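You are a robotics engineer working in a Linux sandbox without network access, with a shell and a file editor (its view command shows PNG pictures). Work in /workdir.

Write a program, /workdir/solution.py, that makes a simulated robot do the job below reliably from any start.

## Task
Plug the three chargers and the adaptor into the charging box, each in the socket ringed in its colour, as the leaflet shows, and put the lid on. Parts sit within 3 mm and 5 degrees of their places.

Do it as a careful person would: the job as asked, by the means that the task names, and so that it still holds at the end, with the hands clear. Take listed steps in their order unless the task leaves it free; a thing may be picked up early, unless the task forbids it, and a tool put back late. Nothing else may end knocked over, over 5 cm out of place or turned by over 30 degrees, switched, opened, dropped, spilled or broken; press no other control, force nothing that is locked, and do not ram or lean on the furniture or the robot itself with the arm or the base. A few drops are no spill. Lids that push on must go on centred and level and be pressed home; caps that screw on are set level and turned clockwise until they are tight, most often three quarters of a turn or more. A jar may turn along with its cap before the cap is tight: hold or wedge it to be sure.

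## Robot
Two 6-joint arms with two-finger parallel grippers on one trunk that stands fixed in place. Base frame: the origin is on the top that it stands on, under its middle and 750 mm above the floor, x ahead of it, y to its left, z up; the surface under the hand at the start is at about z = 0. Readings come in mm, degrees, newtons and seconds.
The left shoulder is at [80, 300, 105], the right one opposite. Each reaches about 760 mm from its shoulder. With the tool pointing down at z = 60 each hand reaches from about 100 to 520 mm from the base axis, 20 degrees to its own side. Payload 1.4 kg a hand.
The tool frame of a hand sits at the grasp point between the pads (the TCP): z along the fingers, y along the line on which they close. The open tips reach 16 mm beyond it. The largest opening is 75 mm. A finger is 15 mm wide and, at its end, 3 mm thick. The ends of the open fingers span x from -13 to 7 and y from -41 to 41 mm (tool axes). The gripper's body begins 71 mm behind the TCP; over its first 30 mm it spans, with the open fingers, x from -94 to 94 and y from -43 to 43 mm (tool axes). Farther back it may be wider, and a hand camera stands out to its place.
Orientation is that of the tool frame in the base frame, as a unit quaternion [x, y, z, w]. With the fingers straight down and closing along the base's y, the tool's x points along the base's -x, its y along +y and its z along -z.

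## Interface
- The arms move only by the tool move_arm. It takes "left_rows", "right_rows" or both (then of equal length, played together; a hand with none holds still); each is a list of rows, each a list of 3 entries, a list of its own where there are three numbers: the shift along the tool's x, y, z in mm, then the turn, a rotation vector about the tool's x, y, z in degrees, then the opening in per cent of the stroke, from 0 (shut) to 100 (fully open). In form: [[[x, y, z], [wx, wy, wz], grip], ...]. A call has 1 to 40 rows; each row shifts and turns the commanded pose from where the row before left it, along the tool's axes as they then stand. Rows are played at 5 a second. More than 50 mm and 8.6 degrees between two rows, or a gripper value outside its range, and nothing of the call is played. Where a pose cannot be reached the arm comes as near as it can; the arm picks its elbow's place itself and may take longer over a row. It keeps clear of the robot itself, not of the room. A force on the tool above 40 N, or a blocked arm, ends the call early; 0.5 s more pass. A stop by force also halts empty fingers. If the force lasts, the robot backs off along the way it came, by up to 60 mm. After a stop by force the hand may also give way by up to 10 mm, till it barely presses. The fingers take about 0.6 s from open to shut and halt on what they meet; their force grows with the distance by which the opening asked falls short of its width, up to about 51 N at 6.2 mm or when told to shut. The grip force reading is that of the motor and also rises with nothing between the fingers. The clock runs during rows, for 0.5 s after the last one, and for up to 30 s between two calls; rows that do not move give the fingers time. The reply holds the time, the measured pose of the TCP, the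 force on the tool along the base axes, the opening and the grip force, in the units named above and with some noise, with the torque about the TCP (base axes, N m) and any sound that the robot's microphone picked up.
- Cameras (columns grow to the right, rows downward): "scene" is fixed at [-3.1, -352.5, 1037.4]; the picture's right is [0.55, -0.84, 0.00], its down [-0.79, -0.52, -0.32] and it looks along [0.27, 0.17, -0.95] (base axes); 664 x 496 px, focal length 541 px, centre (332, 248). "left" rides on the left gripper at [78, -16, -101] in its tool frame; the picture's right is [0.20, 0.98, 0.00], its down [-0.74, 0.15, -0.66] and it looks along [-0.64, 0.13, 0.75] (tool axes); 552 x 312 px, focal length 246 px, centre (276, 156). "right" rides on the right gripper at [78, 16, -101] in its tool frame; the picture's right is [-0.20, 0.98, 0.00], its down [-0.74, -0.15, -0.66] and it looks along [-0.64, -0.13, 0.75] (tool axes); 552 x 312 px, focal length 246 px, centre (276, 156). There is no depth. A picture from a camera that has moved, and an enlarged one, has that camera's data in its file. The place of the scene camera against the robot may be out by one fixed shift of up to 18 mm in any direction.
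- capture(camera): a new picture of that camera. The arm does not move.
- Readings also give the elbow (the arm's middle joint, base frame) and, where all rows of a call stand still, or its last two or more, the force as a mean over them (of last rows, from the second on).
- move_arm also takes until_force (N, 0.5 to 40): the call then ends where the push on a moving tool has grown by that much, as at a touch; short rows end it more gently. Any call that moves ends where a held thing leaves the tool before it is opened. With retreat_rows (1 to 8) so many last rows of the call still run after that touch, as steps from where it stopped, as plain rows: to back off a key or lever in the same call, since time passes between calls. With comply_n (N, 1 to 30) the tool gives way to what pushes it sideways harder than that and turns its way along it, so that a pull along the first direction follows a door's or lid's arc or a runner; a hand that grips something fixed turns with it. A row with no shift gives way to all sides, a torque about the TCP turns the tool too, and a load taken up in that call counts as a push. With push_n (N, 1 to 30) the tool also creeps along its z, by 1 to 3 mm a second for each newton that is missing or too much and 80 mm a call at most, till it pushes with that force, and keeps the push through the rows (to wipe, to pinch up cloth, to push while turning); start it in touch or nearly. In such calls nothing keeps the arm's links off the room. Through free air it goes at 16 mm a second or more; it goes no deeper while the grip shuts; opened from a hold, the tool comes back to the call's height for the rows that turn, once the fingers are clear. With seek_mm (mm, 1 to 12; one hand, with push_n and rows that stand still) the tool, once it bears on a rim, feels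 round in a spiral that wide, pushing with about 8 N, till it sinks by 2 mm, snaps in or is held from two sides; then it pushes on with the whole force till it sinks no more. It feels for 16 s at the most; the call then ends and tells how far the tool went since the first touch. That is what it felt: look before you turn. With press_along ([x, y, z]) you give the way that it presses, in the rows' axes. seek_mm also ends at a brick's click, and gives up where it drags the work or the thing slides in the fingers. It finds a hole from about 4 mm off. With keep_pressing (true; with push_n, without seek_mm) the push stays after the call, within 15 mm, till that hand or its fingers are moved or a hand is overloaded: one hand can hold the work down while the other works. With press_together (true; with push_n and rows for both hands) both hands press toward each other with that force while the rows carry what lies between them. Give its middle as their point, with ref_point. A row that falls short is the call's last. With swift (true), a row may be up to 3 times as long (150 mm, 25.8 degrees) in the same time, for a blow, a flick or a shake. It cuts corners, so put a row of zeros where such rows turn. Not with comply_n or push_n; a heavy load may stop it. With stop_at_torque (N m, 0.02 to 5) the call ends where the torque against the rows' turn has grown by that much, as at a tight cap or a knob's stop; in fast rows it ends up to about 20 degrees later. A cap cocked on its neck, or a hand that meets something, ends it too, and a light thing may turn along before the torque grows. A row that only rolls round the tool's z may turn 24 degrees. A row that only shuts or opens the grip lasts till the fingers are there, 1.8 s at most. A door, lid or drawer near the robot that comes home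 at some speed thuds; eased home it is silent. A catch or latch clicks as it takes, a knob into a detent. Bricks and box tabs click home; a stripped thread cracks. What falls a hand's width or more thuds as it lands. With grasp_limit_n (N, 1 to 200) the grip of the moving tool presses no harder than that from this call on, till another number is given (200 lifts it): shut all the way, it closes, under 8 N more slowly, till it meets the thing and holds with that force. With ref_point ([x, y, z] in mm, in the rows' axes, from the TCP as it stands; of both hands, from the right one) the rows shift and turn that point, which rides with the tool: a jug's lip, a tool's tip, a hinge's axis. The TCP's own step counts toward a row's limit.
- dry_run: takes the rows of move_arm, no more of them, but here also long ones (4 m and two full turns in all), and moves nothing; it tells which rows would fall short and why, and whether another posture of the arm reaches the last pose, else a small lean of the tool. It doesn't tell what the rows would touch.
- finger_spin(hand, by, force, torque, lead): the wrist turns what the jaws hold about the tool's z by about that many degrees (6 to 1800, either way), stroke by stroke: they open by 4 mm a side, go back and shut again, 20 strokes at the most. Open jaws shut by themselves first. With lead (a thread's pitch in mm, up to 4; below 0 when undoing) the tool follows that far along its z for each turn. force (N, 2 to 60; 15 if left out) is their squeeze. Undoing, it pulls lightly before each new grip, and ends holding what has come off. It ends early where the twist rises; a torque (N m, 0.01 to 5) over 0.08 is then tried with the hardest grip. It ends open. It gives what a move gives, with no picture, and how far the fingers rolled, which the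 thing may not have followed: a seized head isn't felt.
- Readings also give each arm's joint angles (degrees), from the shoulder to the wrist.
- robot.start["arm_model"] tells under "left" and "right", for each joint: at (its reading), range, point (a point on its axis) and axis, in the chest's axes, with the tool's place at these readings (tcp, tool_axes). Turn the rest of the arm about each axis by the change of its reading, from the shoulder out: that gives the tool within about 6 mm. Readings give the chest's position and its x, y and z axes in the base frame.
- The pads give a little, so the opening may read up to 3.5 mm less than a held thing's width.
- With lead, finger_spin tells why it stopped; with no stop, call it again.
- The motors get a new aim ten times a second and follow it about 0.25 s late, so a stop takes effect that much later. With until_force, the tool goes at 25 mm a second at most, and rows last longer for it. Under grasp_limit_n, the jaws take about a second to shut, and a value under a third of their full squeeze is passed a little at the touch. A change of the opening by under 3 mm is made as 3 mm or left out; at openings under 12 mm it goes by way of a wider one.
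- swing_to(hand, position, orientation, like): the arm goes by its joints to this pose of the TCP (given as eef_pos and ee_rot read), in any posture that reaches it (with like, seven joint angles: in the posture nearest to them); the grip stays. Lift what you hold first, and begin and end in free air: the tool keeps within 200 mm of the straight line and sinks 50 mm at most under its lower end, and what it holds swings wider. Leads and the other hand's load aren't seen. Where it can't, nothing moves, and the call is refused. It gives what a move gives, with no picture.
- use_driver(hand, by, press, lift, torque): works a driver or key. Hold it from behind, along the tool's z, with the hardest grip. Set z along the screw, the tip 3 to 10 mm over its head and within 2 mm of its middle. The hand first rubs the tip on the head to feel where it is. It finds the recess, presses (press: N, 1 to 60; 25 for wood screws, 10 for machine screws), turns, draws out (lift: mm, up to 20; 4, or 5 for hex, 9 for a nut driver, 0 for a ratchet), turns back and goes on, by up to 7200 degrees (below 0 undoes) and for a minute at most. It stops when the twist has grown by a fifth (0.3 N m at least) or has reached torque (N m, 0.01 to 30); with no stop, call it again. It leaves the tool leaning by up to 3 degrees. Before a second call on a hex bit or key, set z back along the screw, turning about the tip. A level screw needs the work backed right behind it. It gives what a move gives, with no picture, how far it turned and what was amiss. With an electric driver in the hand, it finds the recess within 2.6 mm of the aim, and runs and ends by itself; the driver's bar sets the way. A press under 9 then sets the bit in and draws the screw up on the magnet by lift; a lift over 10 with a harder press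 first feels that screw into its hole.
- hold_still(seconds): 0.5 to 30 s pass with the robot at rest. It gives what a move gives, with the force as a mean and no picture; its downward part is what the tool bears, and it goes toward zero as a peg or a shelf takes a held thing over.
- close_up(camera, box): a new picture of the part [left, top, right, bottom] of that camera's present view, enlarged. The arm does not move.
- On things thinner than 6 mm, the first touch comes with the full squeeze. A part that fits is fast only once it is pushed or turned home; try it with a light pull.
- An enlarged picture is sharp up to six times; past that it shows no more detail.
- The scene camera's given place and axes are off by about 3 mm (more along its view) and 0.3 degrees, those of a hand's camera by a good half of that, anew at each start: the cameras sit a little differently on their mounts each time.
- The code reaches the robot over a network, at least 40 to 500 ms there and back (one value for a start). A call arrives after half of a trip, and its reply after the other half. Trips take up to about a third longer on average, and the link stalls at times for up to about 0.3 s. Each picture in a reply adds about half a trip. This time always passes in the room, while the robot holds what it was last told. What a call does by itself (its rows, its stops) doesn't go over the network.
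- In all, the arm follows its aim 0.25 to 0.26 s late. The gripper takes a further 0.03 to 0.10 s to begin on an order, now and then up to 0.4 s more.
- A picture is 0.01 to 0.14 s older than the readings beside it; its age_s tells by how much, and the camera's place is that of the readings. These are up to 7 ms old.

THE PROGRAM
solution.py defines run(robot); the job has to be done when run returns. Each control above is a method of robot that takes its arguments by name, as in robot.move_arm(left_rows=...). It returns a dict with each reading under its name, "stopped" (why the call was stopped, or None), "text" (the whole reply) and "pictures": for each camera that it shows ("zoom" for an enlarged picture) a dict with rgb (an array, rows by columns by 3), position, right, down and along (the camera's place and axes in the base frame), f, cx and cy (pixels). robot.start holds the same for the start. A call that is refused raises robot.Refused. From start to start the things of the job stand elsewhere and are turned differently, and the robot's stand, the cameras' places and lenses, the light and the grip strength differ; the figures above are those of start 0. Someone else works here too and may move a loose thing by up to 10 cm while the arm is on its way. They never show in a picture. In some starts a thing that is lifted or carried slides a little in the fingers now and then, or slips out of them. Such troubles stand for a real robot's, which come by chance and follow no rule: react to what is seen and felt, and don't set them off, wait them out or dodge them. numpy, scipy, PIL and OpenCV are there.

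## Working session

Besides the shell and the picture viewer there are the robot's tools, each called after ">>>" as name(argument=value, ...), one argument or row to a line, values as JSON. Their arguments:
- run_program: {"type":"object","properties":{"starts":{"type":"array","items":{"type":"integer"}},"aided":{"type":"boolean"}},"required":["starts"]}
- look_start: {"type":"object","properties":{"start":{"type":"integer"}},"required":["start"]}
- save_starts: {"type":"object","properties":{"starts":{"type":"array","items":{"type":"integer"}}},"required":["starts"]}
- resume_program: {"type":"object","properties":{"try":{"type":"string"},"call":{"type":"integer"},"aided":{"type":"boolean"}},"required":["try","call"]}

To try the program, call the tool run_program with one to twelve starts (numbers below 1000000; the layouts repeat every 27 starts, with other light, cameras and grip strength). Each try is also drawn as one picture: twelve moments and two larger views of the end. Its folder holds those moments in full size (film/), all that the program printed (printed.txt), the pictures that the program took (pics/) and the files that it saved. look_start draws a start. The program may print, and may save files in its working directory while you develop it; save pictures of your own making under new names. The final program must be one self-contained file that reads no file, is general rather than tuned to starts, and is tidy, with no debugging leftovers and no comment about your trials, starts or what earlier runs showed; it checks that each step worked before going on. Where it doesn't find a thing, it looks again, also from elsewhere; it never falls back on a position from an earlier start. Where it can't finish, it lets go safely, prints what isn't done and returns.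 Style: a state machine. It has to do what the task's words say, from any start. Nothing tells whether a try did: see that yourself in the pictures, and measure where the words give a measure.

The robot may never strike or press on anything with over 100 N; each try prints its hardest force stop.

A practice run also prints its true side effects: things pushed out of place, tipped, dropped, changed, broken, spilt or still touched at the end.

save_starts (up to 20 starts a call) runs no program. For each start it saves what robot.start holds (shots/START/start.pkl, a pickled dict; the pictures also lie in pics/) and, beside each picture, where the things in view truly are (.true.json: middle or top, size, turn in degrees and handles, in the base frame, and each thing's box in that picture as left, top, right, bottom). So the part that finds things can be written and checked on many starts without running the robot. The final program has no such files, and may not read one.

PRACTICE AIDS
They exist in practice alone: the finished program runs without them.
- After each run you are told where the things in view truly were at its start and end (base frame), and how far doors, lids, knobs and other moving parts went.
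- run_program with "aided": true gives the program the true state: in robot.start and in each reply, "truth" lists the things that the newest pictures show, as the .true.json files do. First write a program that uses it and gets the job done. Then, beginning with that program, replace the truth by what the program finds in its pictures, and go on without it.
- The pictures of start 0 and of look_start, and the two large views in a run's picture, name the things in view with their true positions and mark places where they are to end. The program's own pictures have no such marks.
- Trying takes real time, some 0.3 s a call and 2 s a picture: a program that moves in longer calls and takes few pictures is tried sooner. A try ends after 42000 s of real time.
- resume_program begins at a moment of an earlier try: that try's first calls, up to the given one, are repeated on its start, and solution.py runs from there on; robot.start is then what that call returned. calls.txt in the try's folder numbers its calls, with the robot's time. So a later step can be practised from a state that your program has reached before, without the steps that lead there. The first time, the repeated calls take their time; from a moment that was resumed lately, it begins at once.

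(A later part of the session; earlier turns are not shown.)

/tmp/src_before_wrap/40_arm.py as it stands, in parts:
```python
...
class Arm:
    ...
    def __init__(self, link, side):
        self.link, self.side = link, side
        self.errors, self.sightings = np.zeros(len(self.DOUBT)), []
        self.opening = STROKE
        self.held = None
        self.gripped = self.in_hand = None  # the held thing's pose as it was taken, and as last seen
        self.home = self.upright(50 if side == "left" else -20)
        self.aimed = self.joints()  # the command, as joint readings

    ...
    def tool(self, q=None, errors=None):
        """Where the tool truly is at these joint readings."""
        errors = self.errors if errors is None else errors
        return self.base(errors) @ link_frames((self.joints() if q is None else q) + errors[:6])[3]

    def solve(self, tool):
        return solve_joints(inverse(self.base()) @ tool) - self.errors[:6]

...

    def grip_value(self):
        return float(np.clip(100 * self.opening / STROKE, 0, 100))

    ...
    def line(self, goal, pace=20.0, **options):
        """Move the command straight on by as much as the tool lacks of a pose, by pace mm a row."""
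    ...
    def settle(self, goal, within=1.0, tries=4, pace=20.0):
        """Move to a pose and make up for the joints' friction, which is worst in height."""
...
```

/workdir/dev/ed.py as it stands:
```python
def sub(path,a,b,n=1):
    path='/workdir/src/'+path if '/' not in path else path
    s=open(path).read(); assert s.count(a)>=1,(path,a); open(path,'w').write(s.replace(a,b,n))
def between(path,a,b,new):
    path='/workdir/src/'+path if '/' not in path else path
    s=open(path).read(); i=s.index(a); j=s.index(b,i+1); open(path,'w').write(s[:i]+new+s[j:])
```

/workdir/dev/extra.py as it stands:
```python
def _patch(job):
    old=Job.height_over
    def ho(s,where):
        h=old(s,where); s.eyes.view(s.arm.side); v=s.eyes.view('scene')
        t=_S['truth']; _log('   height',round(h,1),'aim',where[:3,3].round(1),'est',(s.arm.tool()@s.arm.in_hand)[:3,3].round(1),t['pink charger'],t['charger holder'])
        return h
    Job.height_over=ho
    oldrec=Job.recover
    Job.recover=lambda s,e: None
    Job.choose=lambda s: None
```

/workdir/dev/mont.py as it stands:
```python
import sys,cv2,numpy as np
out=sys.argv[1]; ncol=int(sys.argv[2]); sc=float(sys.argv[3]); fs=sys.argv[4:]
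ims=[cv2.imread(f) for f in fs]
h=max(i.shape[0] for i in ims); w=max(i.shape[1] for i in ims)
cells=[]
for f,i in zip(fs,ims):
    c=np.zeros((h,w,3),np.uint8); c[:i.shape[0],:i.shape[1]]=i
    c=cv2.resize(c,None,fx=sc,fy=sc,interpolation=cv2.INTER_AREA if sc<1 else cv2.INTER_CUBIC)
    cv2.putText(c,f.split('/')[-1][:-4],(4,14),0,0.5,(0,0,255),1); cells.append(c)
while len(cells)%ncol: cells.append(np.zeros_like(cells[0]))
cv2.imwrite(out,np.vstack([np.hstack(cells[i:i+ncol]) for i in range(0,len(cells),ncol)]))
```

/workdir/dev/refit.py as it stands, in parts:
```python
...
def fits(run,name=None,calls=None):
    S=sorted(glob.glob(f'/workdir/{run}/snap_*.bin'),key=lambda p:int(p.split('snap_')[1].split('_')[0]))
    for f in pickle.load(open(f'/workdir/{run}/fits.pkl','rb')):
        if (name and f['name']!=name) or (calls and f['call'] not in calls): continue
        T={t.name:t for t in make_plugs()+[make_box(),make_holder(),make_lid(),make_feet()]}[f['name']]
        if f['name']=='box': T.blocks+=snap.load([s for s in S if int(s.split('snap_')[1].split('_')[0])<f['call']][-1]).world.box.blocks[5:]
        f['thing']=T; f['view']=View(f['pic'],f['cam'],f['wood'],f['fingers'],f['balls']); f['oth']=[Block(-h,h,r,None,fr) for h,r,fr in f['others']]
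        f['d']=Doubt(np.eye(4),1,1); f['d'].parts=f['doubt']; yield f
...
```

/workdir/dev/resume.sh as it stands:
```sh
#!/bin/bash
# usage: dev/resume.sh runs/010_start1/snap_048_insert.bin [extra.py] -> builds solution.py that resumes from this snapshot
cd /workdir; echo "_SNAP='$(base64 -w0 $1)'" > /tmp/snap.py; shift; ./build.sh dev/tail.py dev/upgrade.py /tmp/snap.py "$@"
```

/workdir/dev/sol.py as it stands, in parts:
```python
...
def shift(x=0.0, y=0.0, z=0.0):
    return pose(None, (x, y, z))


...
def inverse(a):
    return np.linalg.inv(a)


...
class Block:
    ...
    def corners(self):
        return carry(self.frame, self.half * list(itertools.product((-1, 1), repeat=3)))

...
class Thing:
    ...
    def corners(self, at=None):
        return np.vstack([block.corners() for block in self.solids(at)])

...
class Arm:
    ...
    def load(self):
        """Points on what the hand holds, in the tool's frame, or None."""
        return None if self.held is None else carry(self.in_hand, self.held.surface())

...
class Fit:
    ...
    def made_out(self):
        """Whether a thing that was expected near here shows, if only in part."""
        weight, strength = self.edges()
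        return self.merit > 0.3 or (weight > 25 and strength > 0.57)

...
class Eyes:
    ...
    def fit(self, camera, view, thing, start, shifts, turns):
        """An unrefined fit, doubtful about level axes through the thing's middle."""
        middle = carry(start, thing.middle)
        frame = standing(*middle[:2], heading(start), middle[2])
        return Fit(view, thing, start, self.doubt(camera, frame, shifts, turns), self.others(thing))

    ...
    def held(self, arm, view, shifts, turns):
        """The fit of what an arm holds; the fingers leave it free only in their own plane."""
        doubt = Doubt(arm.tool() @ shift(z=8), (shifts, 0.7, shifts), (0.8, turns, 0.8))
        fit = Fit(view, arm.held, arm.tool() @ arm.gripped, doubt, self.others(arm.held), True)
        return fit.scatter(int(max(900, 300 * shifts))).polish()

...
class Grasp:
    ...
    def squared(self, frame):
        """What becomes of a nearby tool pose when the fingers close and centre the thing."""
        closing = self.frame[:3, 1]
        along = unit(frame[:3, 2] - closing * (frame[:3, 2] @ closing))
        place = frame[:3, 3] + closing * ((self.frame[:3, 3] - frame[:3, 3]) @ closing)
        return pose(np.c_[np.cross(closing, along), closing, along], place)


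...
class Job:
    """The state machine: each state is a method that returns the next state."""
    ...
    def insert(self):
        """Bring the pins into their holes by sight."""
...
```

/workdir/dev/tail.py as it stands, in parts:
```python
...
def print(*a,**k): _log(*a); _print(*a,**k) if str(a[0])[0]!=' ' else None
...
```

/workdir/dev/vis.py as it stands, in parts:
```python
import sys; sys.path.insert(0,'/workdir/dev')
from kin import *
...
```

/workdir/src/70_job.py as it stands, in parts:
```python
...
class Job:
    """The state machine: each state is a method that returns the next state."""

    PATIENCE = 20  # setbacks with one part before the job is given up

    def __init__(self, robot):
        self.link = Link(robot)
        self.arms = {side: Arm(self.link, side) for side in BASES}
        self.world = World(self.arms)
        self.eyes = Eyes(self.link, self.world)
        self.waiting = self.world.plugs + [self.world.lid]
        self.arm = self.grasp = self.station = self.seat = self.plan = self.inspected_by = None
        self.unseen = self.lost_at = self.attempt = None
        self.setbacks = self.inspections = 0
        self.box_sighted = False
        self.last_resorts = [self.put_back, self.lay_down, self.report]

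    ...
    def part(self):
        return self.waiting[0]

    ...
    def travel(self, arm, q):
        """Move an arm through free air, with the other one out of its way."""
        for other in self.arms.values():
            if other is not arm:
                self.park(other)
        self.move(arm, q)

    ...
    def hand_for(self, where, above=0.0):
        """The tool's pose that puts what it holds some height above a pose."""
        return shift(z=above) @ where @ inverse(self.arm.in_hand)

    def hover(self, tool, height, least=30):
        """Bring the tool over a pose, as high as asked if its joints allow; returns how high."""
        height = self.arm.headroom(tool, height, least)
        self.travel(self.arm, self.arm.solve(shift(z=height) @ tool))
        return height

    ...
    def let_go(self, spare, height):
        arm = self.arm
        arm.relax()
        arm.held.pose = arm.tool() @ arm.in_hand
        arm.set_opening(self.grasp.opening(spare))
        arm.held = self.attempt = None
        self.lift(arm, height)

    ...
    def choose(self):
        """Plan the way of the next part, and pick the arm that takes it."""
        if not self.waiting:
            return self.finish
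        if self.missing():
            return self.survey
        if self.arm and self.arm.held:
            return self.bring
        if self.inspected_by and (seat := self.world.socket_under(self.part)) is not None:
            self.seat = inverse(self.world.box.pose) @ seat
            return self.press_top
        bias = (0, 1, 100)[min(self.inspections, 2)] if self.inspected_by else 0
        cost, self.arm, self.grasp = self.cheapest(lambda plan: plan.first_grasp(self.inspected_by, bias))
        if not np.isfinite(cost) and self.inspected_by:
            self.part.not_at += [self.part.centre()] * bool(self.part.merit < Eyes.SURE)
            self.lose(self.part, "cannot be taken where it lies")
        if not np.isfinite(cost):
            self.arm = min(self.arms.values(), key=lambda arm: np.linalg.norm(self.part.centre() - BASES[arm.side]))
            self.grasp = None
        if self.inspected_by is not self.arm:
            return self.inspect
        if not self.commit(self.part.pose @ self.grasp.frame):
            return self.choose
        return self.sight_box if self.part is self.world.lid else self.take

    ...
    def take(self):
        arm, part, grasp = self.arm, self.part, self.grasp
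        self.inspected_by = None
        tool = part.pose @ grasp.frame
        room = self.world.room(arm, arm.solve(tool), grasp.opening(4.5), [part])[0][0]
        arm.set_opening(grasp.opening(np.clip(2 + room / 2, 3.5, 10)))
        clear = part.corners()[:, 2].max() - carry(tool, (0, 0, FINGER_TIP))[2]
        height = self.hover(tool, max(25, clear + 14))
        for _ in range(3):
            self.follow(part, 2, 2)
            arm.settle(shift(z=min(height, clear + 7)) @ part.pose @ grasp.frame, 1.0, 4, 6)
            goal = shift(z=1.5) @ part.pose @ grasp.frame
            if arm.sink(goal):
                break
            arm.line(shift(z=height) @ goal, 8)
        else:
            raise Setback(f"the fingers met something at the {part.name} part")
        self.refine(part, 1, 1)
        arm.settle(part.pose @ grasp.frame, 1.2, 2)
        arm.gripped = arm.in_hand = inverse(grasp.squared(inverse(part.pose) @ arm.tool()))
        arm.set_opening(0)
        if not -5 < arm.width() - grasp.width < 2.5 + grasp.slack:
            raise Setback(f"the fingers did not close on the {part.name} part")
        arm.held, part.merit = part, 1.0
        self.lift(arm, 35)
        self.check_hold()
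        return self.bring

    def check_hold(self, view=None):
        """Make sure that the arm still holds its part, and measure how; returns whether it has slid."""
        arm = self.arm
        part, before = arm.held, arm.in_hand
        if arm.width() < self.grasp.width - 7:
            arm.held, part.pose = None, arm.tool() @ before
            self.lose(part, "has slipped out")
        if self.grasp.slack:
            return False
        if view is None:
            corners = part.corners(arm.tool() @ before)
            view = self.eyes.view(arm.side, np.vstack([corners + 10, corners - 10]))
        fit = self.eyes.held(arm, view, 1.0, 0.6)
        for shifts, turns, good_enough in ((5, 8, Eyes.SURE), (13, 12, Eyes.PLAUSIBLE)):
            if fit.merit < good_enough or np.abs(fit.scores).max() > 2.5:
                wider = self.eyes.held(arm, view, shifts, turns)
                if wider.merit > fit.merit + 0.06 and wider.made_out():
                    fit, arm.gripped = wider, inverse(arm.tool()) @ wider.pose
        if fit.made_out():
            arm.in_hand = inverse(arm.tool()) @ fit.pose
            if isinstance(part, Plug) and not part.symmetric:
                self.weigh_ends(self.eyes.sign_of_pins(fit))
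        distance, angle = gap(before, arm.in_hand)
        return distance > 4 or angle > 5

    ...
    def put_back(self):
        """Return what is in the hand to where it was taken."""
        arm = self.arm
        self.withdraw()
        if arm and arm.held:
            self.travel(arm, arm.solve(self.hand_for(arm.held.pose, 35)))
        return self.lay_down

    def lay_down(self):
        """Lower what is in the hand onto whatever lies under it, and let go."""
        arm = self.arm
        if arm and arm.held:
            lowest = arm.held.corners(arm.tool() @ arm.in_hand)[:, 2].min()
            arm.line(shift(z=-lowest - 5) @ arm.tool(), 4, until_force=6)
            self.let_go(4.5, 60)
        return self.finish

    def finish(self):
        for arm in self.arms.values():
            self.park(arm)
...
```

```bash
cd /workdir; P=runs/055_start400/pics; python dev/mont.py view/m400.png 3 0.9 $P/429_zoom.png $P/432_zoom.png $P/433_zoom.png $P/438_zoom.png $P/444_zoom.png $P/448_zoom.png $P/451_zoom.png $P/459_zoom.png $P/462_zoom.png; cat $P/448_zoom.json | head -c 900; sed -n 255,284p runs/056_start400/log.txt | cut -c1-220
```

```text
{"position": [347.9, -500.8, 47.2], "right": [0.975, 0.2005, 0.0966], "down": [-0.1101, 0.0566, 0.9923], "along": [0.1935, -0.9781, 0.0773], "f": 456.3, "cx": 264.9, "cy": 183.8, "age_s": 0.039}[305] == choose  t=462 real=535
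[305] == inspect  t=462 real=537
[308]   fit holder m0.49 sh0.24 st0.91 li0.92 moved [ 0.2 -0.1 -3.3] [-0.8  0.   0.3] err [-5.3 -4.2  0.9]
[309]   identify grey m0.82 sh1.00 st0.85 li0.99 ha0.16 pin48/0.83 moved [-0.5 -0.2  1.7] [-1.1 -0.5 -0.6] err [-6.4 -4.8  3.9]
[309] == choose  t=473 real=545
[310] == take grey right w66 tilt -53 q[-38.  17.  32.  -9. -28.  19.] t=473 real=549
[313]   fit grey m0.34 sh0.68 st0.86 li0.35 ha0.33 pin0/0.00 moved [ 1.4 -0.1  1.7] [-0.1  0.7  0.2] err [-5.  -4.9  5.5]
[314]    settle 1 [ 0.4 -0.   0.2] [-0.3 -0.2  0.2]
[315]    move {'until_force': 14} [0.2 0.4 2. ] [ 0.2  0.1 -0.1] []
[316]   fit grey m0.02 sh0.17 st0.81 li0.01 ha0.97 pin0/0.00 moved [-0.1  0.1  0.4] [-0.   0.1 -0.1] err [-5.  -4.8  5.8]
[316]    settle 0 [ 0.8 -0.2  0.4] [ 0.2 -0.3 -0. ]
[319]   held grey m0.28 sh0.59 st0.62 li0.54 ha0.00 pin0/0.00 moved [ 0.3 -0.1  0. ] [-0.1  0.1 -0.1] err [-4.3 -5.1  6.4] true [383.0, -637.0, 34.0] 88
[319]   held grey m0.29 sh0.60 st0.64 li0.52 ha0.00 pin0/0.00 moved [0.3 0.5 1.2] [-2.3 -0.4  0. ] err [-4.3 -4.4  7.3] true [383.0, -637.0, 34.0] 88
[319]   held grey m0.04 sh0.41 st0.14 li0.98 ha0.00 pin0/0.00 moved [  7.  -16.9  38.3] [ 6.2  2.  -0.1] err [  2.4 -21.9  45.7] true [383.0, -637.0, 34.0] 88
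[319] == bring  t=491 real=562
[320] == set_down holder [ 433. -546.   28.] tilt 39 q[ -14.   24.   19.   33.  -40. -112.] t=491 real=564
[322]   fit holder m0.48 sh0.57 st0.78 li0.72 moved [1.9 0.9 1.6] [ 0.3  0.  -0. ] err [-3.4 -3.3  2.5]
[324]   held grey m0.30 sh0.62 st0.49 li0.85 ha0.00 pin0/0.00 moved [-0.5 -1.8 -1. ] [ 0.1  0.1 -0.1] err [-5.  -1.1  4.2] true [426.0, -546.0, 69.0] 4
[324]   held grey m0.71 sh0.70 st0.86 li0.99 ha0.00 pin0/0.00 moved [-0.3 -4.  -1.6] [ 4.6 -0.1  0.3] err [-4.9 -4.1  3.6] true [426.0, -546.0, 69.0] 4
[324] == bring  t=502 real=576
[325] == set_down holder [ 420. -546.   30.] tilt 43 q[ -13.   22.   24.   29.  -45. -111.] t=502 real=577
[327]   fit holder m0.54 sh0.51 st0.85 li0.76 moved [0.4 0.2 0.7] [ 0.1 -0.1 -0.1] err [-3.  -3.1  3.2]
[329]   held grey m0.71 sh0.70 st0.86 li0.99 ha0.00 pin0/0.00 moved [-0. -0.  0.] [-0.  0. -0.] err [-4.7 -4.5  4.1] true [412.0, -538.0, 70.0] 1
[330]   fit holder m0.47 sh0.37 st0.86 li0.71 moved [-1.4 -0.9  1.4] [-0.1 -0.  -0.3] err [-4.4 -4.   4.6]
[334]    settle 4 [0.2 0.6 0.4] [ 0.1 -0.3  0. ]
[335]    move {'until_force': 6} [-0.5  0.2  0.5] [0.  0.2 0.1] []
[336]    move {'until_force': 6} [0.1 1.2 0. ] [-0.3 -0.2 -0.2] []
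[337]    move {'until_force': 8} [0.  0.1 2.2] [1.  1.4 0.1] []
[340] == choose  t=522 real=596
[340] == inspect  t=522 real=596
```

View /workdir/view/m400.png

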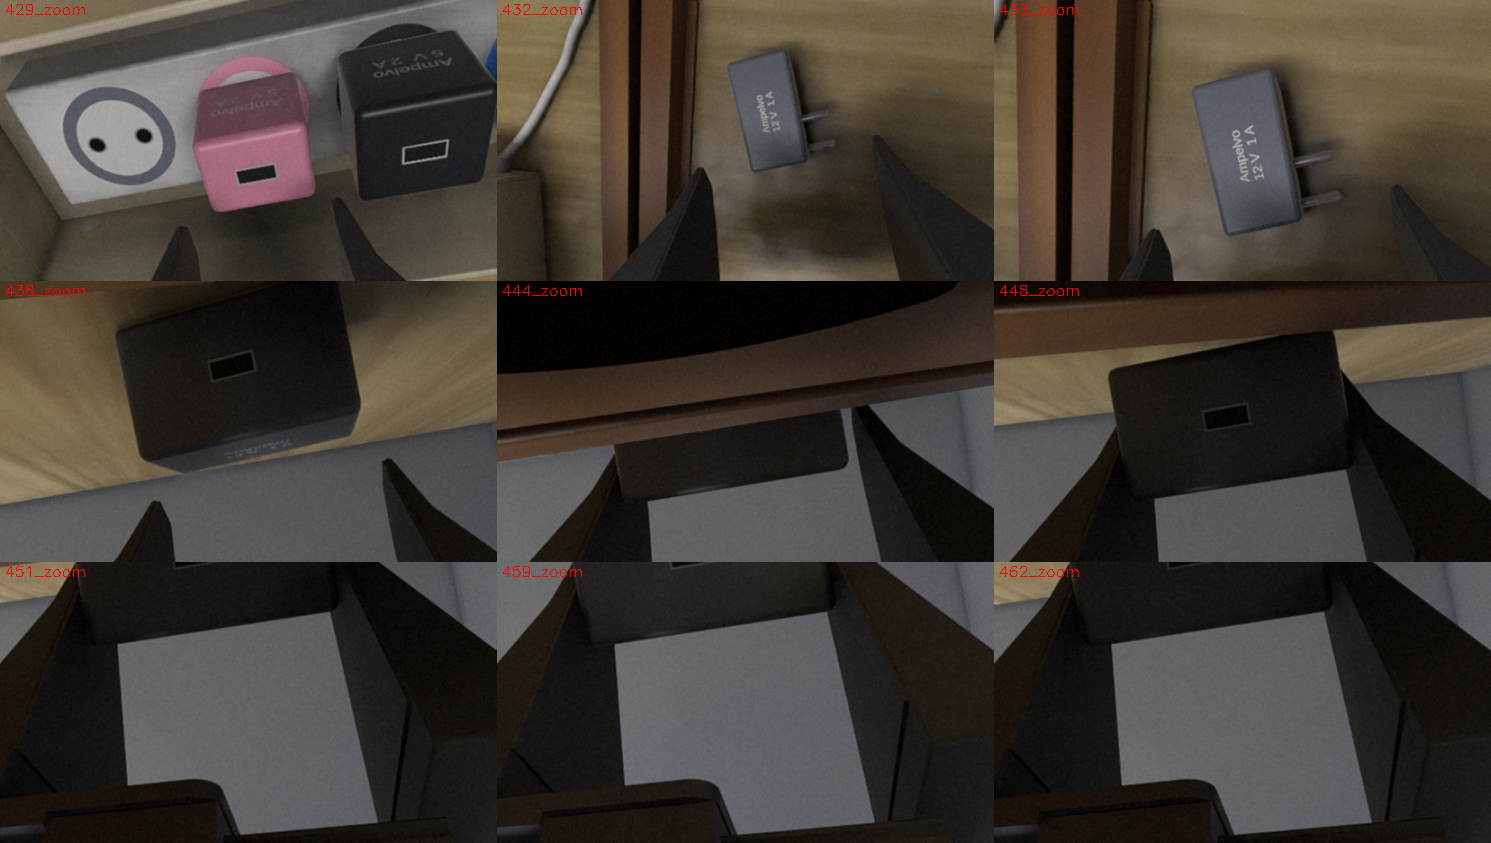

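```bash
cd /workdir; cat > dev/slides.py <<'EOF'
import re,glob,numpy as np
np.set_printoptions(precision=1,suppress=True)
num=lambda s:np.array([float(x) for x in re.findall(r'-?\d+\.?\d*',s)])
for f in sorted(glob.glob('runs/0[45]*/log.txt')+glob.glob('runs/039*/log.txt')+glob.glob('runs/038*/log.txt')):
    state='';prev=None
    for l in open(f):
        if '] == ' in l: state=l.split('== ')[1][:34].split(' q')[0]
        m=re.match(r'\[(\d+)\]\s+held (\w+) m(-?[\d.]+) sh([\d.]+) st([\d.]+) li([\d.]+).* moved (\[.*?\]) (\[.*?\]) err (\[.*?\])',l)
        if m:
            mv,tn,err=num(m[7]),num(m[8]),num(m[9])
            if (np.linalg.norm(mv)>9 or np.linalg.norm(tn)>12) and float(m[3])>0.25:
                print(f[5:-8],m[1],state,m[2],'m',m[3],'sh',m[4],'st',m[5],'mv',mv,tn,'err',err)
EOF
python dev/slides.py | cut -c1-190
```

```text
038_start10 45 set_down table [400.  97.  13.] ti blue m 0.67 sh 0.87 st 0.88 mv [  0.6  -1.3 -19.1] [-3.7 -0.3 -0.3] err [-0.9 -0.1  0.6]
039_start12 438 set_down holder [ 257. -155.   28. grey m 0.32 sh 0.69 st 0.68 mv [ 0.3 20.7 -2.8] [-7.1 -0.   0.5] err [-2.6 -2.6 -0.5]
039_start19 86 set_down holder [ 336. -355.   27. blue m 0.52 sh 0.97 st 0.83 mv [  0.2 -14.7  -2.8] [-11.4  -0.   -0.2] err [-1.1 -3.3  2. ]
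039_start20 640 set_down table [ 340. -241.   14.] pink m 0.67 sh 0.82 st 0.82 mv [  0.   -1.4 -17.9] [ 8.4 -0.1  0.5] err [-2.  -3.2 -0.1]
039_start20 739 take grey right w66 tilt 34 grey m 0.74 sh 1.00 st 0.85 mv [ -1.    1.  -25.3] [ 2.2  2.2 -0.1] err [-4.3 -0.9  1. ]
039_start23 228 insert socket [273. 116.  35.] til black m 0.30 sh 0.73 st 0.41 mv [ -3.    0.4 -12.6] [ 0.6  4.2 -0.1] err [ 0.1  1.  12. ]
039_start23 240 withdraw  t=397 real=473
 black m 0.33 sh 0.67 st 0.46 mv [ -3.4   0.6 -12.9] [-0.   1.9 -0. ] err [-1.2  0.9 11.5]
039_start23 243 insert socket [268. 117.  34.] til black m 0.60 sh 0.67 st 0.76 mv [ -1.4   0.2 -11.4] [-0.2  2.7  0.8] err [-1.8  1.5  0.7]
039_start25 329 set_down holder [ 333. -195.   27. pink m 0.72 sh 0.88 st 0.89 mv [ -0.6 -17.1  -0.1] [-1.5  0.2 -0.2] err [-3.  -3.   4.2]
040_start23 343 take pink left w36 tilt 43 pink m 0.71 sh 1.00 st 0.83 mv [ -0.6  -5.2 -16.3] [17.7  0.6 -0.4] err [ 2.3  1.  -0.8]
041_start27 104 take black right w40 tilt -40 black m 0.43 sh 0.72 st 0.59 mv [ -1.4  -1.6 -15.5] [-7.1  4.   0.2] err [ 0.9 -3.  10.2]
041_start45 148 take black right w40 tilt 32 black m 0.75 sh 0.99 st 0.88 mv [ -0.9  -1.4 -24. ] [ 3.2 -0.6 -0. ] err [-1.4 -1.7  3.3]
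041_start45 297 insert socket [ 273. -338.   34.]  pink m 0.70 sh 0.68 st 0.92 mv [  3.4  -1.  -17.2] [ -0.3 -10.3   0.3] err [ 2.9 -1.4  1. ]
041_start47 414 take black right w40 tilt -19 black m 0.54 sh 0.69 st 0.76 mv [ -0.5  -1.9 -16.7] [-1.8 -0.3  0.2] err [-1.5 -1.2  0.4]
042_start47 347 take grey right w66 tilt 34 grey m 0.72 sh 0.98 st 0.84 mv [  1.   -1.8 -29.8] [-4.7 -4.1  0. ] err [-1.3 -2.2  2. ]
042_start47 456 cover rim [270.  78.  75.] tilt -4 lid m 0.58 sh 0.55 st 0.79 mv [  0.2  -1.2 -11.3] [-1.7  0.2 -0.2] err [  0.6  -1.7 111.8]
042_start54 150 take black right w40 tilt -16 black m 0.52 sh 0.69 st 0.77 mv [  0.1   0.8 -27.5] [ 1.2 -0.8 -0.6] err [-2.6 -2.9  1.7]
042_start54 315 insert socket [ 271. -135.   35.]  pink m 0.70 sh 0.61 st 0.92 mv [ 2.  -0.4 -9.4] [-0.  -6.   0.2] err [0.3 0.3 0.4]
042_start72 353 set_down holder [ 366. -558.   29. grey m 0.43 sh 0.89 st 0.76 mv [ 0.1 -7.1 -9.1] [-5.8 -0.2  0.3] err [2.2 1.6 0.9]
043_start62 537 take black right w40 tilt -14 black m 0.57 sh 0.72 st 0.82 mv [  0.3  -0.7 -11.2] [-1.1 -0.2  0.6] err [0.5 0.6 1.9]
044_start82 393 take grey right w66 tilt -8 grey m 0.58 sh 0.43 st 0.85 mv [  0.5   0.4 -28.2] [-0.5  1.3  0.4] err [0.8 1.3 0.9]
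044_start84 84 take blue right w34 tilt -44 blue m 0.58 sh 0.69 st 0.81 mv [ -0.3  -1.9 -16.2] [0.7 0.  0.1] err [1.7 2.9 1.4]
044_start92 175 take black right w40 tilt 37 black m 0.81 sh 1.00 st 0.92 mv [ -1.1  -0.8 -26.1] [-0.4  0.6 -0.2] err [ 0.1 -0.3  1.6]
044_start92 325 take pink right w36 tilt -15 pink m 0.63 sh 0.65 st 0.88 mv [  0.6  -0.5 -19.7] [-2.3 -0.4  0.1] err [1.1 1.1 2.8]
044_start95 285 take black right w40 tilt 37 black m 0.70 sh 0.98 st 0.81 mv [ -1.2  -0.9 -26.5] [-5.2  4.1  0.1] err [ 6.8 -9.8  2.1]
044_start97 452 take pink right w36 tilt 36 pink m 0.78 sh 1.00 st 0.86 mv [ -0.4  -1.3 -15.8] [ 2.8 -0.1 -0.5] err [-1.3 -6.3 -0.4]
044_start97 543 withdraw  t=711 real=987
 pink m 0.66 sh 0.89 st 0.82 mv [  1.8  -0.4 -15. ] [-0.3 -2.5 -0. ] err [ 0.5 -4.6  5.4]
051_start110 231 set_down holder [ 305. -558.   26. black m 0.56 sh 0.95 st 0.73 mv [ -0.9  -4.2 -11.7] [-6.2 -0.4  0.6] err [-1.6 -6.2  1.6]
051_start110 504 set_down holder [ 303. -560.   30. grey m 0.38 sh 0.95 st 0.80 mv [-0.7 -7.7 -0.8] [-13.8  -0.7  -0.4] err [-1.9 -6.   2.8]
052_start36 424 take grey right w66 tilt 36 grey m 0.77 sh 1.00 st 0.86 mv [  0.2   0.7 -20.9] [ 0.  -1.  -0.1] err [ 2.4 -8.2  3.9]
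053_start278 63 set_down holder [ 425. -355.   27. blue m 0.49 sh 0.65 st 0.88 mv [ -0.7 -13.1   1.1] [1.1 0.2 0. ] err [-2.5 -0.6  1.9]
056_start400 157 take black right w40 tilt 32 black m 0.74 sh 1.00 st 0.87 mv [  0.3   0.7 -22.3] [ 4.3 -0.6  0.3] err [-4.3  4.6  4.4]
056_start400 238 set_down holder [ 346. -547.   31. pink m 0.52 sh 0.85 st 0.88 mv [  0.2 -23.2   1.2] [-6.1  0.4 -0.3] err [-3.4 -2.7  3.2]
```

```bash
cd /workdir; ls runs/*/fits.pkl | wc -l; du -sh runs; df -h . | tail -1; cat > dev/slides2.py <<'EOF'
import sys,glob,pickle; sys.path.insert(0,'dev')
from sol import *
np.set_printoptions(precision=1,suppress=True)
for f in sorted(glob.glob('runs/0[45]*/fits.pkl')+glob.glob('runs/03[89]*/fits.pkl')):
    try: fits=pickle.load(open(f,'rb'))
    except Exception as e: continue
    lines={}
    for l in open(f[:-8]+'log.txt'):
        m=re.match(r'\[(\d+)\]\s+held (\w+) (m\S+ sh\S+ st\S+).* err (\[.*?\])',l)
        if m: lines.setdefault(int(m[1]),[]).append((m[3],m[4]))
    for d in fits:
        if not d['held']: continue
        txt=lines.get(d['call'],[('m0','')]); txt=txt.pop(0) if txt else ('m0','')
        fr=d['doubt'][0][0]; mv=(inverse(fr)@d['pose']@inverse(d['start'])@fr)[:3,3]
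        merit=float(txt[0].split()[0][1:])
        if merit>0.2 and mv[2]<0.3*abs(mv[0])-3.5: print(f[5:-9],d['call'],d['name'],mv,*txt)
EOF
python dev/slides2.py | cut -c1-150 | tail -60
```

```text
9
3.4G	runs
/dev/vda        252G  5.4G   76G   7% /
```

```bash
cd /workdir; ls -la runs/*/fits.pkl; python - <<'EOF'
import sys,glob,pickle; sys.path.insert(0,'dev')
from sol import *
np.set_printoptions(precision=1,suppress=True)
for f in sorted(glob.glob('runs/*/fits.pkl')):
    try: fits=pickle.load(open(f,'rb'))
    except Exception as e: print(f,'ERR',repr(e)[:80]); continue
    for d in fits:
        if not d['held']: continue
        fr=d['doubt'][0][0]; mv=(inverse(fr)@d['pose']@inverse(d['start'])@fr)[:3,3]
        if np.linalg.norm(mv)>6: print(f[5:-9],d['call'],d['name'],mv,d['doubt'][0][1][0])
EOF
```

```text
-rw-r--r-- 1 agent agent         5 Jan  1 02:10 runs/033_start8/fits.pkl
-rw-r--r-- 1 agent agent         5 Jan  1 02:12 runs/034_start8/fits.pkl
-rw-r--r-- 1 agent agent   2115260 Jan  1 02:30 runs/036_start2/fits.pkl
-rw-r--r-- 1 agent agent  17190227 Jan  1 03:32 runs/038_start6/fits.pkl
-rw-r--r-- 1 agent agent  25225354 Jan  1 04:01 runs/039_start24/fits.pkl
-rw-r--r-- 1 agent agent  34354200 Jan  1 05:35 runs/040_start23/fits.pkl
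-rw-r--r-- 1 agent agent   1581766 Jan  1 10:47 runs/045_start97/fits.pkl
-rw-r--r-- 1 agent agent   4215890 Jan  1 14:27 runs/054_start218/fits.pkl
-rw-r--r-- 1 agent agent 125560697 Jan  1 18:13 runs/056_start400/fits.pkl
040_start23 343 pink [-8.3  0.4 11.7] 5.0
056_start400 157 black [-12.2   0.5  20.4] 5.0
056_start400 157 black [-3.5 -0.   6.4] 13.0
056_start400 238 pink [-12.3   0.6  17.6] 5.0
056_start400 319 grey [-42.8   0.4 -11.1] 13.0
```

```bash
cd /workdir; sed -n 353,476p runs/056_start400/log.txt | cut -c1-200 | grep -v -E "== (choose|withdraw|survey)"; grep -c "lid part has slipped" runs/0[345]*/log.txt | grep -v ":0"; grep -c "has slipped" runs/0[45]*/log.txt | grep -v ":0" | tr '\n' ' '
```

```text
[425] == sight_box  t=646 real=726
[427]    settle 1 [-0.2 -0.9  0.1] [-0.4 -0.4  0.2]
[428]   fit box m0.42 sh0.34 st0.73 li0.87 moved [ 0.7 -0.5  0.2] [-0.5 -0.1 -0.2] err [-0.3 -1.8  0.7]
[428] == take lid right w12.0 tilt 0 q[49. 13. 21. 54. -3. 32.] t=651 real=729
[431]   fit lid m0.61 sh0.65 st0.79 li0.96 moved [2.2 0.7 0.4] [ 1.1 -0.2  0.3] err [4.1 1.4 1.6]
[432]    settle 1 [ 0.5 -0.7  1.2] [ 0.3  0.  -0.1]
[433]    move {'until_force': 14} [-0.2  0.7  0.6] [-0.3  0.  -0.4] []
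[434]   fit lid m0.61 sh0.62 st0.79 li0.95 moved [ 0.9 -0.8  0.2] [ 0.2  0.1 -0.3] err [4.9 0.6 1.8]
[435]    settle 1 [ 0.5 -0.2  0.3] [-0.   0.1 -0.2]
[438]   held lid m0.57 sh0.55 st0.77 li0.96 moved [ 0.  -0.1  0.6] [ 0.2  0.  -0.1] err [ 3.9 -0.5 26.2] true [237.0, -81.0, 41.0] 1
[438] == bring  t=666 real=741
[439] == cover rim [ 269. -321.   77.] tilt 0 q[-15. -13.  30.  71.  -3.  71.] t=666 real=742
[440]    move {} [1.8 1.2 1.8] [ 0.3 -0.1  0.4] ['heard: thud', 'stopped in row 12 (right hand): the held thing left the tool; the commanded pose is now the measured one']
[440] !! SETBACK the right arm was stopped in row 12 (right hand): the held thing left the tool; the commanded pose is now the measured one
[444] !! SETBACK the lid part has slipped out
[452]   fit lid m0.67 sh1.00 st0.86 li0.86 moved [-12.2  34.  -86.7] [ 0.8 -0.1 13.7] err [ 2.2 -1.3 -4.7]
[452]   fit lid m0.74 sh1.00 st0.86 li0.86 moved [ 1.  -0.3 -2.7] [-0.2 -0.3  0. ] err [ 3.2 -1.6 -7.4]
[452] == inspect  t=685 real=757
[455]   fit lid m0.73 sh0.81 st0.86 li0.97 moved [4.4 1.1 1.1] [ 0.9 -0.6 -0. ] err [4.7 0.3 1.1]
[456] == sight_box  t=691 real=761
[459]    settle 2 [-0.1  0.4 -0.7] [0.1 0.3 0.4]
[460]   fit box m0.42 sh0.34 st0.74 li0.86 moved [ 0.3 -0.6 -0. ] [-0.3  0.  -0. ] err [ 0.  -2.4  0.7]
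[460] == take lid right w12.0 tilt -1 q[38. 11. 24. 52. -2. 37.] t=698 real=766
[463]   fit lid m0.63 sh0.65 st0.80 li0.97 moved [-0.5 -0.1  0.2] [ 0.5  0.  -0. ] err [4.3 0.3 1.3]
[464]    settle 1 [-0.6  0.5  0.4] [0.4 0.5 0.3]
[465]    move {'until_force': 14} [ 0.2 -1.1  0.7] [-0.6  0.4 -0.3] []
[466]   fit lid m0.64 sh0.63 st0.84 li0.94 moved [0.1 0.4 0.3] [-0.1  0.   0. ] err [4.4 0.7 1.5]
[468]    settle 2 [0.7 0.4 1.5] [ 0.3 -0.4 -0.2]
[470]    move {} [ 0.3 -0.6 -1.2] [ 0.3 -0.3 -0.1] ['stopped in row 5 (right hand): the held thing left the tool; the commanded pose is now the measured one']
[470] !! SETBACK the right arm was stopped in row 5 (right hand): the held thing left the tool; the commanded pose is now the measured one
[474] !! SETBACK the lid part has slipped out
[482]   fit lid m0.69 sh1.00 st0.87 li0.84 moved [ -0.3   1.  -86.2] [1.  0.2 0.3] err [ 2.1 -1.4 -4.2]
[482]   fit lid m0.74 sh1.00 st0.87 li0.84 moved [ 1.1 -0.3 -2.9] [-0.2 -0.4  0. ] err [ 3.2 -1.8 -7.1]
[482] == inspect  t=731 real=790
[485]   fit lid m0.73 sh0.81 st0.88 li0.93 moved [3.1 1.5 0.6] [ 0.  -0.3 -0.2] err [3.7 0.5 0.6]
[486] == sight_box  t=737 real=794
[489]    settle 2 [-0.5  0.4  0.1] [-0.1 -0.1  0.4]
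[490]   fit box m0.42 sh0.34 st0.73 li0.88 moved [-0.2  1.2 -0.4] [ 0.1 -0.1  0.2] err [-0.1 -1.2  0.3]
[490] == take lid right w12.0 tilt 0 q[39. 11. 24. 53. -3. 37.] t=743 real=798
[493]   fit lid m0.62 sh0.65 st0.80 li0.97 moved [0.6 0.2 0.6] [ 1.1 -0.3  0.2] err [4.3 0.7 1.2]
[497]    settle 4 [-0.8 -1.3 -1.1] [-0.3  0.  -0.1]
[498]    move {'until_force': 14} [0.3 0.  0.8] [-0.3  0.2  0.1] []
[499]   fit lid m0.61 sh0.63 st0.79 li0.94 moved [ 0.5 -0.7  0.4] [ 0.   0.1 -0. ] err [ 4.8 -0.1  1.6]
[500]    settle 1 [ 0.3 -0.5 -0. ] [ 0.2 -0.1 -0. ]
[503]   held lid m0.60 sh0.55 st0.81 li0.96 moved [ 0.2 -0.1  0.2] [ 0.1 -0.  -0.1] err [ 2.4 -0.8 24.9] true [263.0, -119.0, 40.0] 1
[503] == bring  t=760 real=812
[504] == cover rim [ 269. -320.   76.] tilt 0 q[-15. -14.  30.  71.  -3.  71.] t=760 real=812
[505]    move {} [-1.6 -1.3 -1. ] [ 0.2 -0.3  0.1] ['stopped in row 6 (right hand): the held thing left the tool; the commanded pose is now the measured one']
[505] !! SETBACK the right arm was stopped in row 6 (right hand): the held thing left the tool; the commanded pose is now the measured one
[509] !! SETBACK the lid part has slipped out
[517]   fit lid m0.70 sh1.00 st0.88 li0.85 moved [ -1.4  -0.2 -86.3] [0.8 0.  1.1] err [ 2.  -1.4 -4.3]
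[517]   fit lid m0.75 sh1.00 st0.88 li0.85 moved [ 1.2 -0.4 -3.2] [-0.2 -0.4  0. ] err [ 3.1 -1.8 -7.5]
[517] == inspect  t=779 real=826
[520]   fit lid m0.69 sh0.74 st0.84 li0.97 moved [4.4 1.7 0.7] [-0.6 -0.6 -0.1] err [4.7 0.8 0.7]
[521] == sight_box  t=785 real=831
[524]    settle 2 [-0.5  0.3 -0.3] [0.  0.2 0.3]
[525]   fit box m0.42 sh0.34 st0.72 li0.89 moved [-0.2 -1.7 -0.3] [-0.1  0.4 -0.1] err [-0.4 -2.9  0. ]
[525] == take lid right w12.0 tilt -1 q[39. 10. 24. 53. -3. 36.] t=792 real=836
[528]   fit lid m0.64 sh0.65 st0.81 li0.97 moved [-0.5 -0.1  0.2] [ 0.8 -0.1  0.3] err [4.2 0.7 0.9]
[529]    settle 1 [-0.   0.1 -0.7] [ 0.3 -0.   0.2]
[530]    move {'until_force': 14} [-1.   1.2  1.1] [ 0.  -0.1  0.2] []
[531]   fit lid m0.63 sh0.63 st0.82 li0.94 moved [ 0.6 -0.6  0.8] [ 0.8  0.2 -0.4] err [4.8 0.1 1.6]
[532]    settle 1 [-0.6 -0.5  0.6] [ 0.   0.2 -0.3]
[535]   held lid m0.60 sh0.55 st0.82 li0.96 moved [ 0.  -0.1 -0.1] [ 0.1  0.1 -0.1] err [ 2.8 -0.7 24.5] true [261.0, -120.0, 40.0] 1
[535] == bring  t=807 real=848
[536] == cover rim [ 270. -322.   76.] tilt -1 q[-15. -13.  30.  71.  -4.  71.] t=807 real=849
[537]    move {} [-0.4 -0.4 -1. ] [-0.1  0.   0.1] ['stopped in row 8 (right hand): the held thing left the tool; the commanded pose is now the measured one']
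[537] !! SETBACK the right arm was stopped in row 8 (right hand): the held thing left the tool; the commanded pose is now the measured one
[541] !! SETBACK the lid part has slipped out
[549]   fit lid m0.68 sh1.00 st0.88 li0.83 moved [  0.1   4.  -86.4] [0.9 0.1 0.4] err [ 1.3 -1.2 -4.4]
[549]   fit lid m0.75 sh1.00 st0.88 li0.84 moved [ 1.1 -0.3 -2.9] [-0.1 -0.4  0. ] err [ 2.3 -1.5 -7.2]
[549] == inspect  t=826 real=863
[552]   fit lid m0.76 sh0.96 st0.87 li0.91 moved [2.7 1.4 0.6] [ 0.7 -0.4  0.1] err [2.3 0.7 0.6]
[553] == sight_box  t=832 real=868
[556]    settle 2 [-0.3  0.5  0.4] [ 0.1  0.1 -0.1]
[557]   fit box m0.41 sh0.34 st0.72 li0.87 moved [-0.2  0.2  0.1] [-0.1 -0.1  0. ] err [-0.5 -2.7  0.1]
[557] == take lid right w12.0 tilt 0 q[39. 10. 25. 52. -2. 35.] t=837 real=871
[560]   fit lid m0.62 sh0.65 st0.80 li0.97 moved [ 1.4 -0.1  0.6] [ 0.5 -0.2 -0.2] err [3.6 0.5 1.3]
[563]    settle 3 [ 0.8 -0.   1.1] [ 0.1 -0.2 -0.2]
[564]    move {'until_force': 14} [0.3 0.3 0.1] [-0.4  0.2  0.1] []
[565]   fit lid m0.64 sh0.63 st0.82 li0.95 moved [ 0.4 -0.4  0.3] [-0.1  0.1 -0. ] err [4.  0.2 1.6]
[567]    settle 2 [1.  0.6 1.7] [ 0.1 -0.3 -0. ]
[570]   held lid m0.59 sh0.55 st0.80 li0.95 moved [-0.3 -0.2  0. ] [-0.   0.1  0.1] err [ 3.1 -0.6 24.8] true [259.0, -121.0, 40.0] 2
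[570] == bring  t=855 real=885
[571] == cover rim [ 269. -322.   76.] tilt 0 q[-15. -13.  30.  71.  -3.  71.] t=855 real=886
[573]   held lid m0.56 sh0.55 st0.80 li0.92 moved [-0.   0.1 -2.4] [-0.3 -0.3  0.2] err [ -1.4  -2.6 122.9] true [272.0, -320.0, 140.0] 1
[574]    settle 1 [ 0.3 -1.1 -0.2] [-0.2 -0.5  0.2]
[575]   held lid m0.57 sh0.55 st0.80 li0.92 moved [-0.1  0.1 -2.5] [-0.3 -0.3  0.2] err [ -1.3  -1.5 101.3] true [270.0, -319.0, 118.0] 1
[577]    settle 2 [-0.1  0.5  0.5] [0.2 0.2 0. ]
[578]    move {'until_force': 10} [ 0.  -0.2 -0.5] [-0.3  0.2  0.2] []
[579]    move {'until_force': 10} [-0.3 -1.   0.5] [ 2.1 -0.3  0.2] []
[581]    lid_miss [ 0.1 -0.1  0.7] [270.0, -320.0, 94.0] [270.0, -320.0, 41.0]
[584]    move {} [-2.3  0.1 13.9] [-1.6 -2.5  0.1] []
[585]    move {} [ 0.4 -0.5 21.1] [-2.2  0.3  0.6] []
[589] == check_lid  t=889 real=936
[590]   fit lid m0.59 sh0.64 st0.78 li0.92 moved [-0.1  0.2 -0.1] [ 0.3 -0.7  0.1] err [-0.6 -0.7 76.4]
[590]    lid_miss [1.  0.2 2.3] [270.0, -320.0, 94.0] [270.0, -320.0, 41.0]
[590] == next_part  t=889 real=937
[590] == finish  t=889 real=937
runs/042_start47/log.txt:1
runs/044_start84/log.txt:1
runs/044_start92/log.txt:1
runs/056_start400/log.txt:4
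runs/041_start27/log.txt:1 runs/042_start47/log.txt:1 runs/042_start54/log.txt:1 runs/042_start74/log.txt:1 runs/043_start62/log.txt:3 runs/044_start82/log.txt:1 runs/044_start84/log.txt:2 runs/044_start92/log.txt:1 runs/044_start95/log.txt:1 runs/044_start97/log.txt:1 runs/052_start225/log.txt:2 runs/052_start229/log.txt:2 runs/052_start36/log.txt:1 runs/053_start278/log.txt:1 runs/053_start313/log.txt:1 runs/056_start400/log.txt:5 
```

```bash
cd /workdir; cat > /tmp/e1.py <<'EOF'
import sys; sys.path.insert(0,'/workdir/dev')
from ed import *
sub('40_arm.py','''        self.gripped = self.in_hand = None  # the held thing's pose as it was taken, and as last seen
''','''        self.as_taken = self.gripped = self.in_hand = None  # its pose at first, after its last slide, as last seen
''')
sub('40_arm.py','''    def grip_value(self):
''','''    def may_have_slid(self, where):
        """Whether the held thing can have got to a pose: it slides out of the fingers, not into them."""
        across, _, along = (shift(z=-8) @ inverse(self.tool()) @ where @ inverse(self.as_taken) @ shift(z=8))[:3, 3]
        return along > 0.3 * abs(across) - 8

    def grip_value(self):
''')
sub('70_job.py','''        arm.gripped = arm.in_hand = inverse(grasp.squared(inverse(part.pose) @ arm.tool()))
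''','''        arm.as_taken = arm.gripped = arm.in_hand = inverse(grasp.squared(inverse(part.pose) @ arm.tool()))
''')
sub('70_job.py','''        arm.held, part.merit = part, 1.0
''','''        arm.held, part.merit, self.setbacks_before_hold = part, 1.0, self.setbacks
''')
sub('70_job.py','''                if wider.merit > fit.merit + 0.06 and wider.made_out():
''','''                if wider.merit > fit.merit + 0.06 and wider.made_out() and arm.may_have_slid(wider.pose):
''')
sub('70_job.py','''        arm = self.arm
        arm.held.trust = min(arm.held.trust + sign, 0.8)
        if arm.held.trust < -0.1:
            arm.held.trust = -arm.held.trust
            arm.gripped, arm.in_hand = arm.gripped @ arm.held.end_for_end, arm.in_hand @ arm.held.end_for_end
''','''        arm, plug = self.arm, self.arm.held
        plug.trust = min(plug.trust + sign, 0.8)
        if plug.trust < -0.1:
            plug.trust = -plug.trust
            plug.pose, arm.as_taken, arm.gripped, arm.in_hand = (
                where @ plug.end_for_end for where in (plug.pose, arm.as_taken, arm.gripped, arm.in_hand))
''')
sub('70_job.py','''        self.setbacks = self.inspections = 0
''','''        self.setbacks = self.setbacks_before_hold = self.inspections = 0
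''')
sub('70_job.py','''    PATIENCE = 20  # setbacks with one part before the job is given up
''','''    PATIENCE = 20  # setbacks with one part before the job is given up
    HOLD_PATIENCE = 4  # setbacks with one hold before the part is put back and taken anew
''')
sub('70_job.py','''        if self.arm and self.arm.held:
            return self.bring
''','''        if self.arm and self.arm.held:
            return self.bring if self.setbacks - self.setbacks_before_hold < self.HOLD_PATIENCE else self.put_back
''')
sub('70_job.py','''        if arm and arm.held:
            self.travel(arm, arm.solve(self.hand_for(arm.held.pose, 35)))
        return self.lay_down
''','''        if arm and arm.held:
            self.setbacks_before_hold = self.setbacks
            arm.gripped = arm.in_hand = arm.as_taken
            self.hover(self.hand_for(arm.held.pose), 50)
            arm.settle(self.hand_for(arm.held.pose, 32), 1.5, 2)
        return self.lay_down
''')
sub('70_job.py','''            lowest = arm.held.corners(arm.tool() @ arm.in_hand)[:, 2].min()
            arm.line(shift(z=-lowest - 5) @ arm.tool(), 4, until_force=6)
            self.let_go(4.5, 60)
        return self.finish
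''','''            lowest = arm.held.corners(arm.tool() @ arm.in_hand)[:, 2].min()
            goal = shift(z=-lowest - 5) @ arm.tool()
            for force in (6, 4):  # the first stop may be due to the joints' friction
                arm.line(goal, 4, until_force=force)
            self.let_go(4.5, 60)
        return self.choose if self.setbacks < self.PATIENCE else self.finish
''')
EOF
python /tmp/e1.py; cat dev/upgrade.py; grep -n "def put_back" -A28 src/70_job.py
```

```text
def upgrade(job):
    w=job.world; t=w.table
    if not hasattr(t,'keep_off'): t.keep_off=12
    if not hasattr(t,'within'): t.find_ends()
    if not hasattr(job,'box_sighted'): job.box_sighted=not w.box.in_doubt
    for x in [w.box,w.holder,w.lid]+w.plugs:
        if not hasattr(x,'merit'): x.merit=0.6 if x.pose is not None else 0

_up1=upgrade
def upgrade(job):
    t=job.world.table
    if not hasattr(t,'votes'): t.votes=t.bare.astype(int)-t.plain
    _up1(job)

632:    def put_back(self):
633-        """Return what is in the hand to where it was taken."""
634-        arm = self.arm
635-        self.withdraw()
636-        if arm and arm.held:
637-            self.setbacks_before_hold = self.setbacks
638-            arm.gripped = arm.in_hand = arm.as_taken
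639-            self.hover(self.hand_for(arm.held.pose), 50)
640-            arm.settle(self.hand_for(arm.held.pose, 32), 1.5, 2)
641-        return self.lay_down
642-
643-    def lay_down(self):
644-        """Lower what is in the hand onto whatever lies under it, and let go."""
645-        arm = self.arm
646-        if arm and arm.held:
647-            lowest = arm.held.corners(arm.tool() @ arm.in_hand)[:, 2].min()
648-            goal = shift(z=-lowest - 5) @ arm.tool()
649-            for force in (6, 4):  # the first stop may be due to the joints' friction
650-                arm.line(goal, 4, until_force=force)
651-            self.let_go(4.5, 60)
652-        return self.choose if self.setbacks < self.PATIENCE else self.finish
653-
654-    def finish(self):
655-        for arm in self.arms.values():
656-            self.park(arm)
657-        return self.report
658-
659-    def report(self):
660-        if self.waiting:
```

```bash
cd /workdir; cat >> dev/upgrade.py <<'EOF'

_up2=upgrade
def upgrade(job):
    _up2(job)
    if not hasattr(job,'setbacks_before_hold'): job.setbacks_before_hold=job.setbacks
    for a in job.arms.values():
        if not hasattr(a,'as_taken'): a.as_taken=a.gripped
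EOF
cat > /tmp/x.py <<'EOF'

def _patch(job):
    job.setbacks+=4
    old=Job.bring
    def bring(s):
        if s.part.name=='grey' and s.grasp.width==40 and not hasattr(s,'did'):
            s.did=1; s.setbacks+=4; return s.choose
        if s.part.name=='lid' and not hasattr(s,'did2'):
            s.did2=1; s.setbacks+=4; return s.choose
        return old(s)
    Job.bring=bring
    return job.choose
EOF
ls runs/056_start400/snap_3[12]*; dev/resume.sh runs/056_start400/snap_319_bring.bin /tmp/x.py
```

```text
runs/056_start400/snap_310_take.bin
runs/056_start400/snap_319_bring.bin
runs/056_start400/snap_320_set_down.bin
runs/056_start400/snap_324_bring.bin
runs/056_start400/snap_325_set_down.bin
```

>>> resume_program(
  try="056_start400",
  call=319,
  aided=true,
)

```text
start 400: the program ran to its end; ended at 1601 s after 557 calls; force stops 0; side effects: none; picture: runs/057_start400/film.png
truly, at the start (base frame, mm): blue charger middle [432.0, -545.0, 35.0], turned 179.0 degrees; black charger middle [29.0, -533.0, 17.0], turned -6.0 degrees; pink charger middle [438.0, -226.0, 14.0], turned -161.0 degrees; grey adaptor middle [390.0, -642.0, 20.0], turned -162.0 degrees; charging box lid middle [238.0, -79.0, 18.0], turned 13.0 degrees; leaflet middle [559.0, 290.0, 133.0], turned -90.0 degrees; charger holder middle [316.0, -543.0, 14.0], turned -91.0 degrees; camera body middle [337.0, 134.0, 18.0], turned -78.0 degrees; camera bracket middle [356.0, 488.0, 9.0], turned -96.0 degrees; wrist cuff middle [235.0, 440.0, 44.0], turned -82.0 degrees; steel thumb nut middle [225.0, 150.0, 8.0], turned 90.0 degrees; battery cover middle [350.0, 50.0, 8.0], turned -105.0 degrees; marker block middle [240.0, 535.0, 16.0], turned -100.0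 degrees; camera battery middle [230.0, 60.0, 14.0], turned -15.0 degrees; charging box middle [270.0, -320.0, 41.0], turned -90.0 degrees; charging box cord middle [543.0, -548.0, 21.0]
truly, at the end (base frame, mm): blue charger middle [270.0, -232.0, 42.0], turned -90.0 degrees; black charger middle [270.0, -284.0, 46.0], turned 90.0 degrees; pink charger middle [270.0, -336.0, 44.0], turned 90.0 degrees; grey adaptor middle [333.0, -532.0, 47.0], turned -50.0 degrees; charging box lid middle [238.0, -79.0, 18.0], turned 13.0 degrees; wrist cuff middle [235.0, 440.0, 44.0], turned -82.0 degrees; charging box middle [270.0, -320.0, 41.0], turned -90.0 degrees; camera bracket middle [356.0, 488.0, 9.0], turned -96.0 degrees; charger holder middle [318.0, -543.0, 14.0], turned -90.0 degrees; steel thumb nut middle [225.0, 150.0, 8.0], turned 90.0 degrees; leaflet middle [599.0, -286.0, 133.0], turned -89.0 degrees; charging box cord middle [543.0, -548.0, 21.0]; camera body middle [337.0, 134.0, 18.0], turned -78.0 degrees; leaflet middle [559.0, 290.0, 133.0], turned -90.0 degrees; camera battery middle [230.0, 60.0, 14.0], turned -15.0 degrees
setback take the right arm was stopped in row 5 (right hand): the held thing left the tool; the commanded pose is now the measured one; setback withdraw the grey part has slipped out; setback take the right arm was stopped in row 5 (right hand): the held thing left the tool; the commanded pose is now the measured one; setback withdraw the grey part has slipped out; setback set_down the right arm was stopped in row 11 (right hand): the held thing left the tool; the commanded pose is now the measured one; setback withdraw the grey part has slipped out; setback inspect the grey part is not where it was; setback scout the box part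 is not made out by the left hand's camera; setback scout the box part is not made out by the left hand's camera; setback scout the box part is not made out by the left hand's camera; setback inspect the grey part is not where it was; setback inspect the grey part is not where it was; Giving up: the grey part is not where it was.
Not done: the grey part, the lid part.
```

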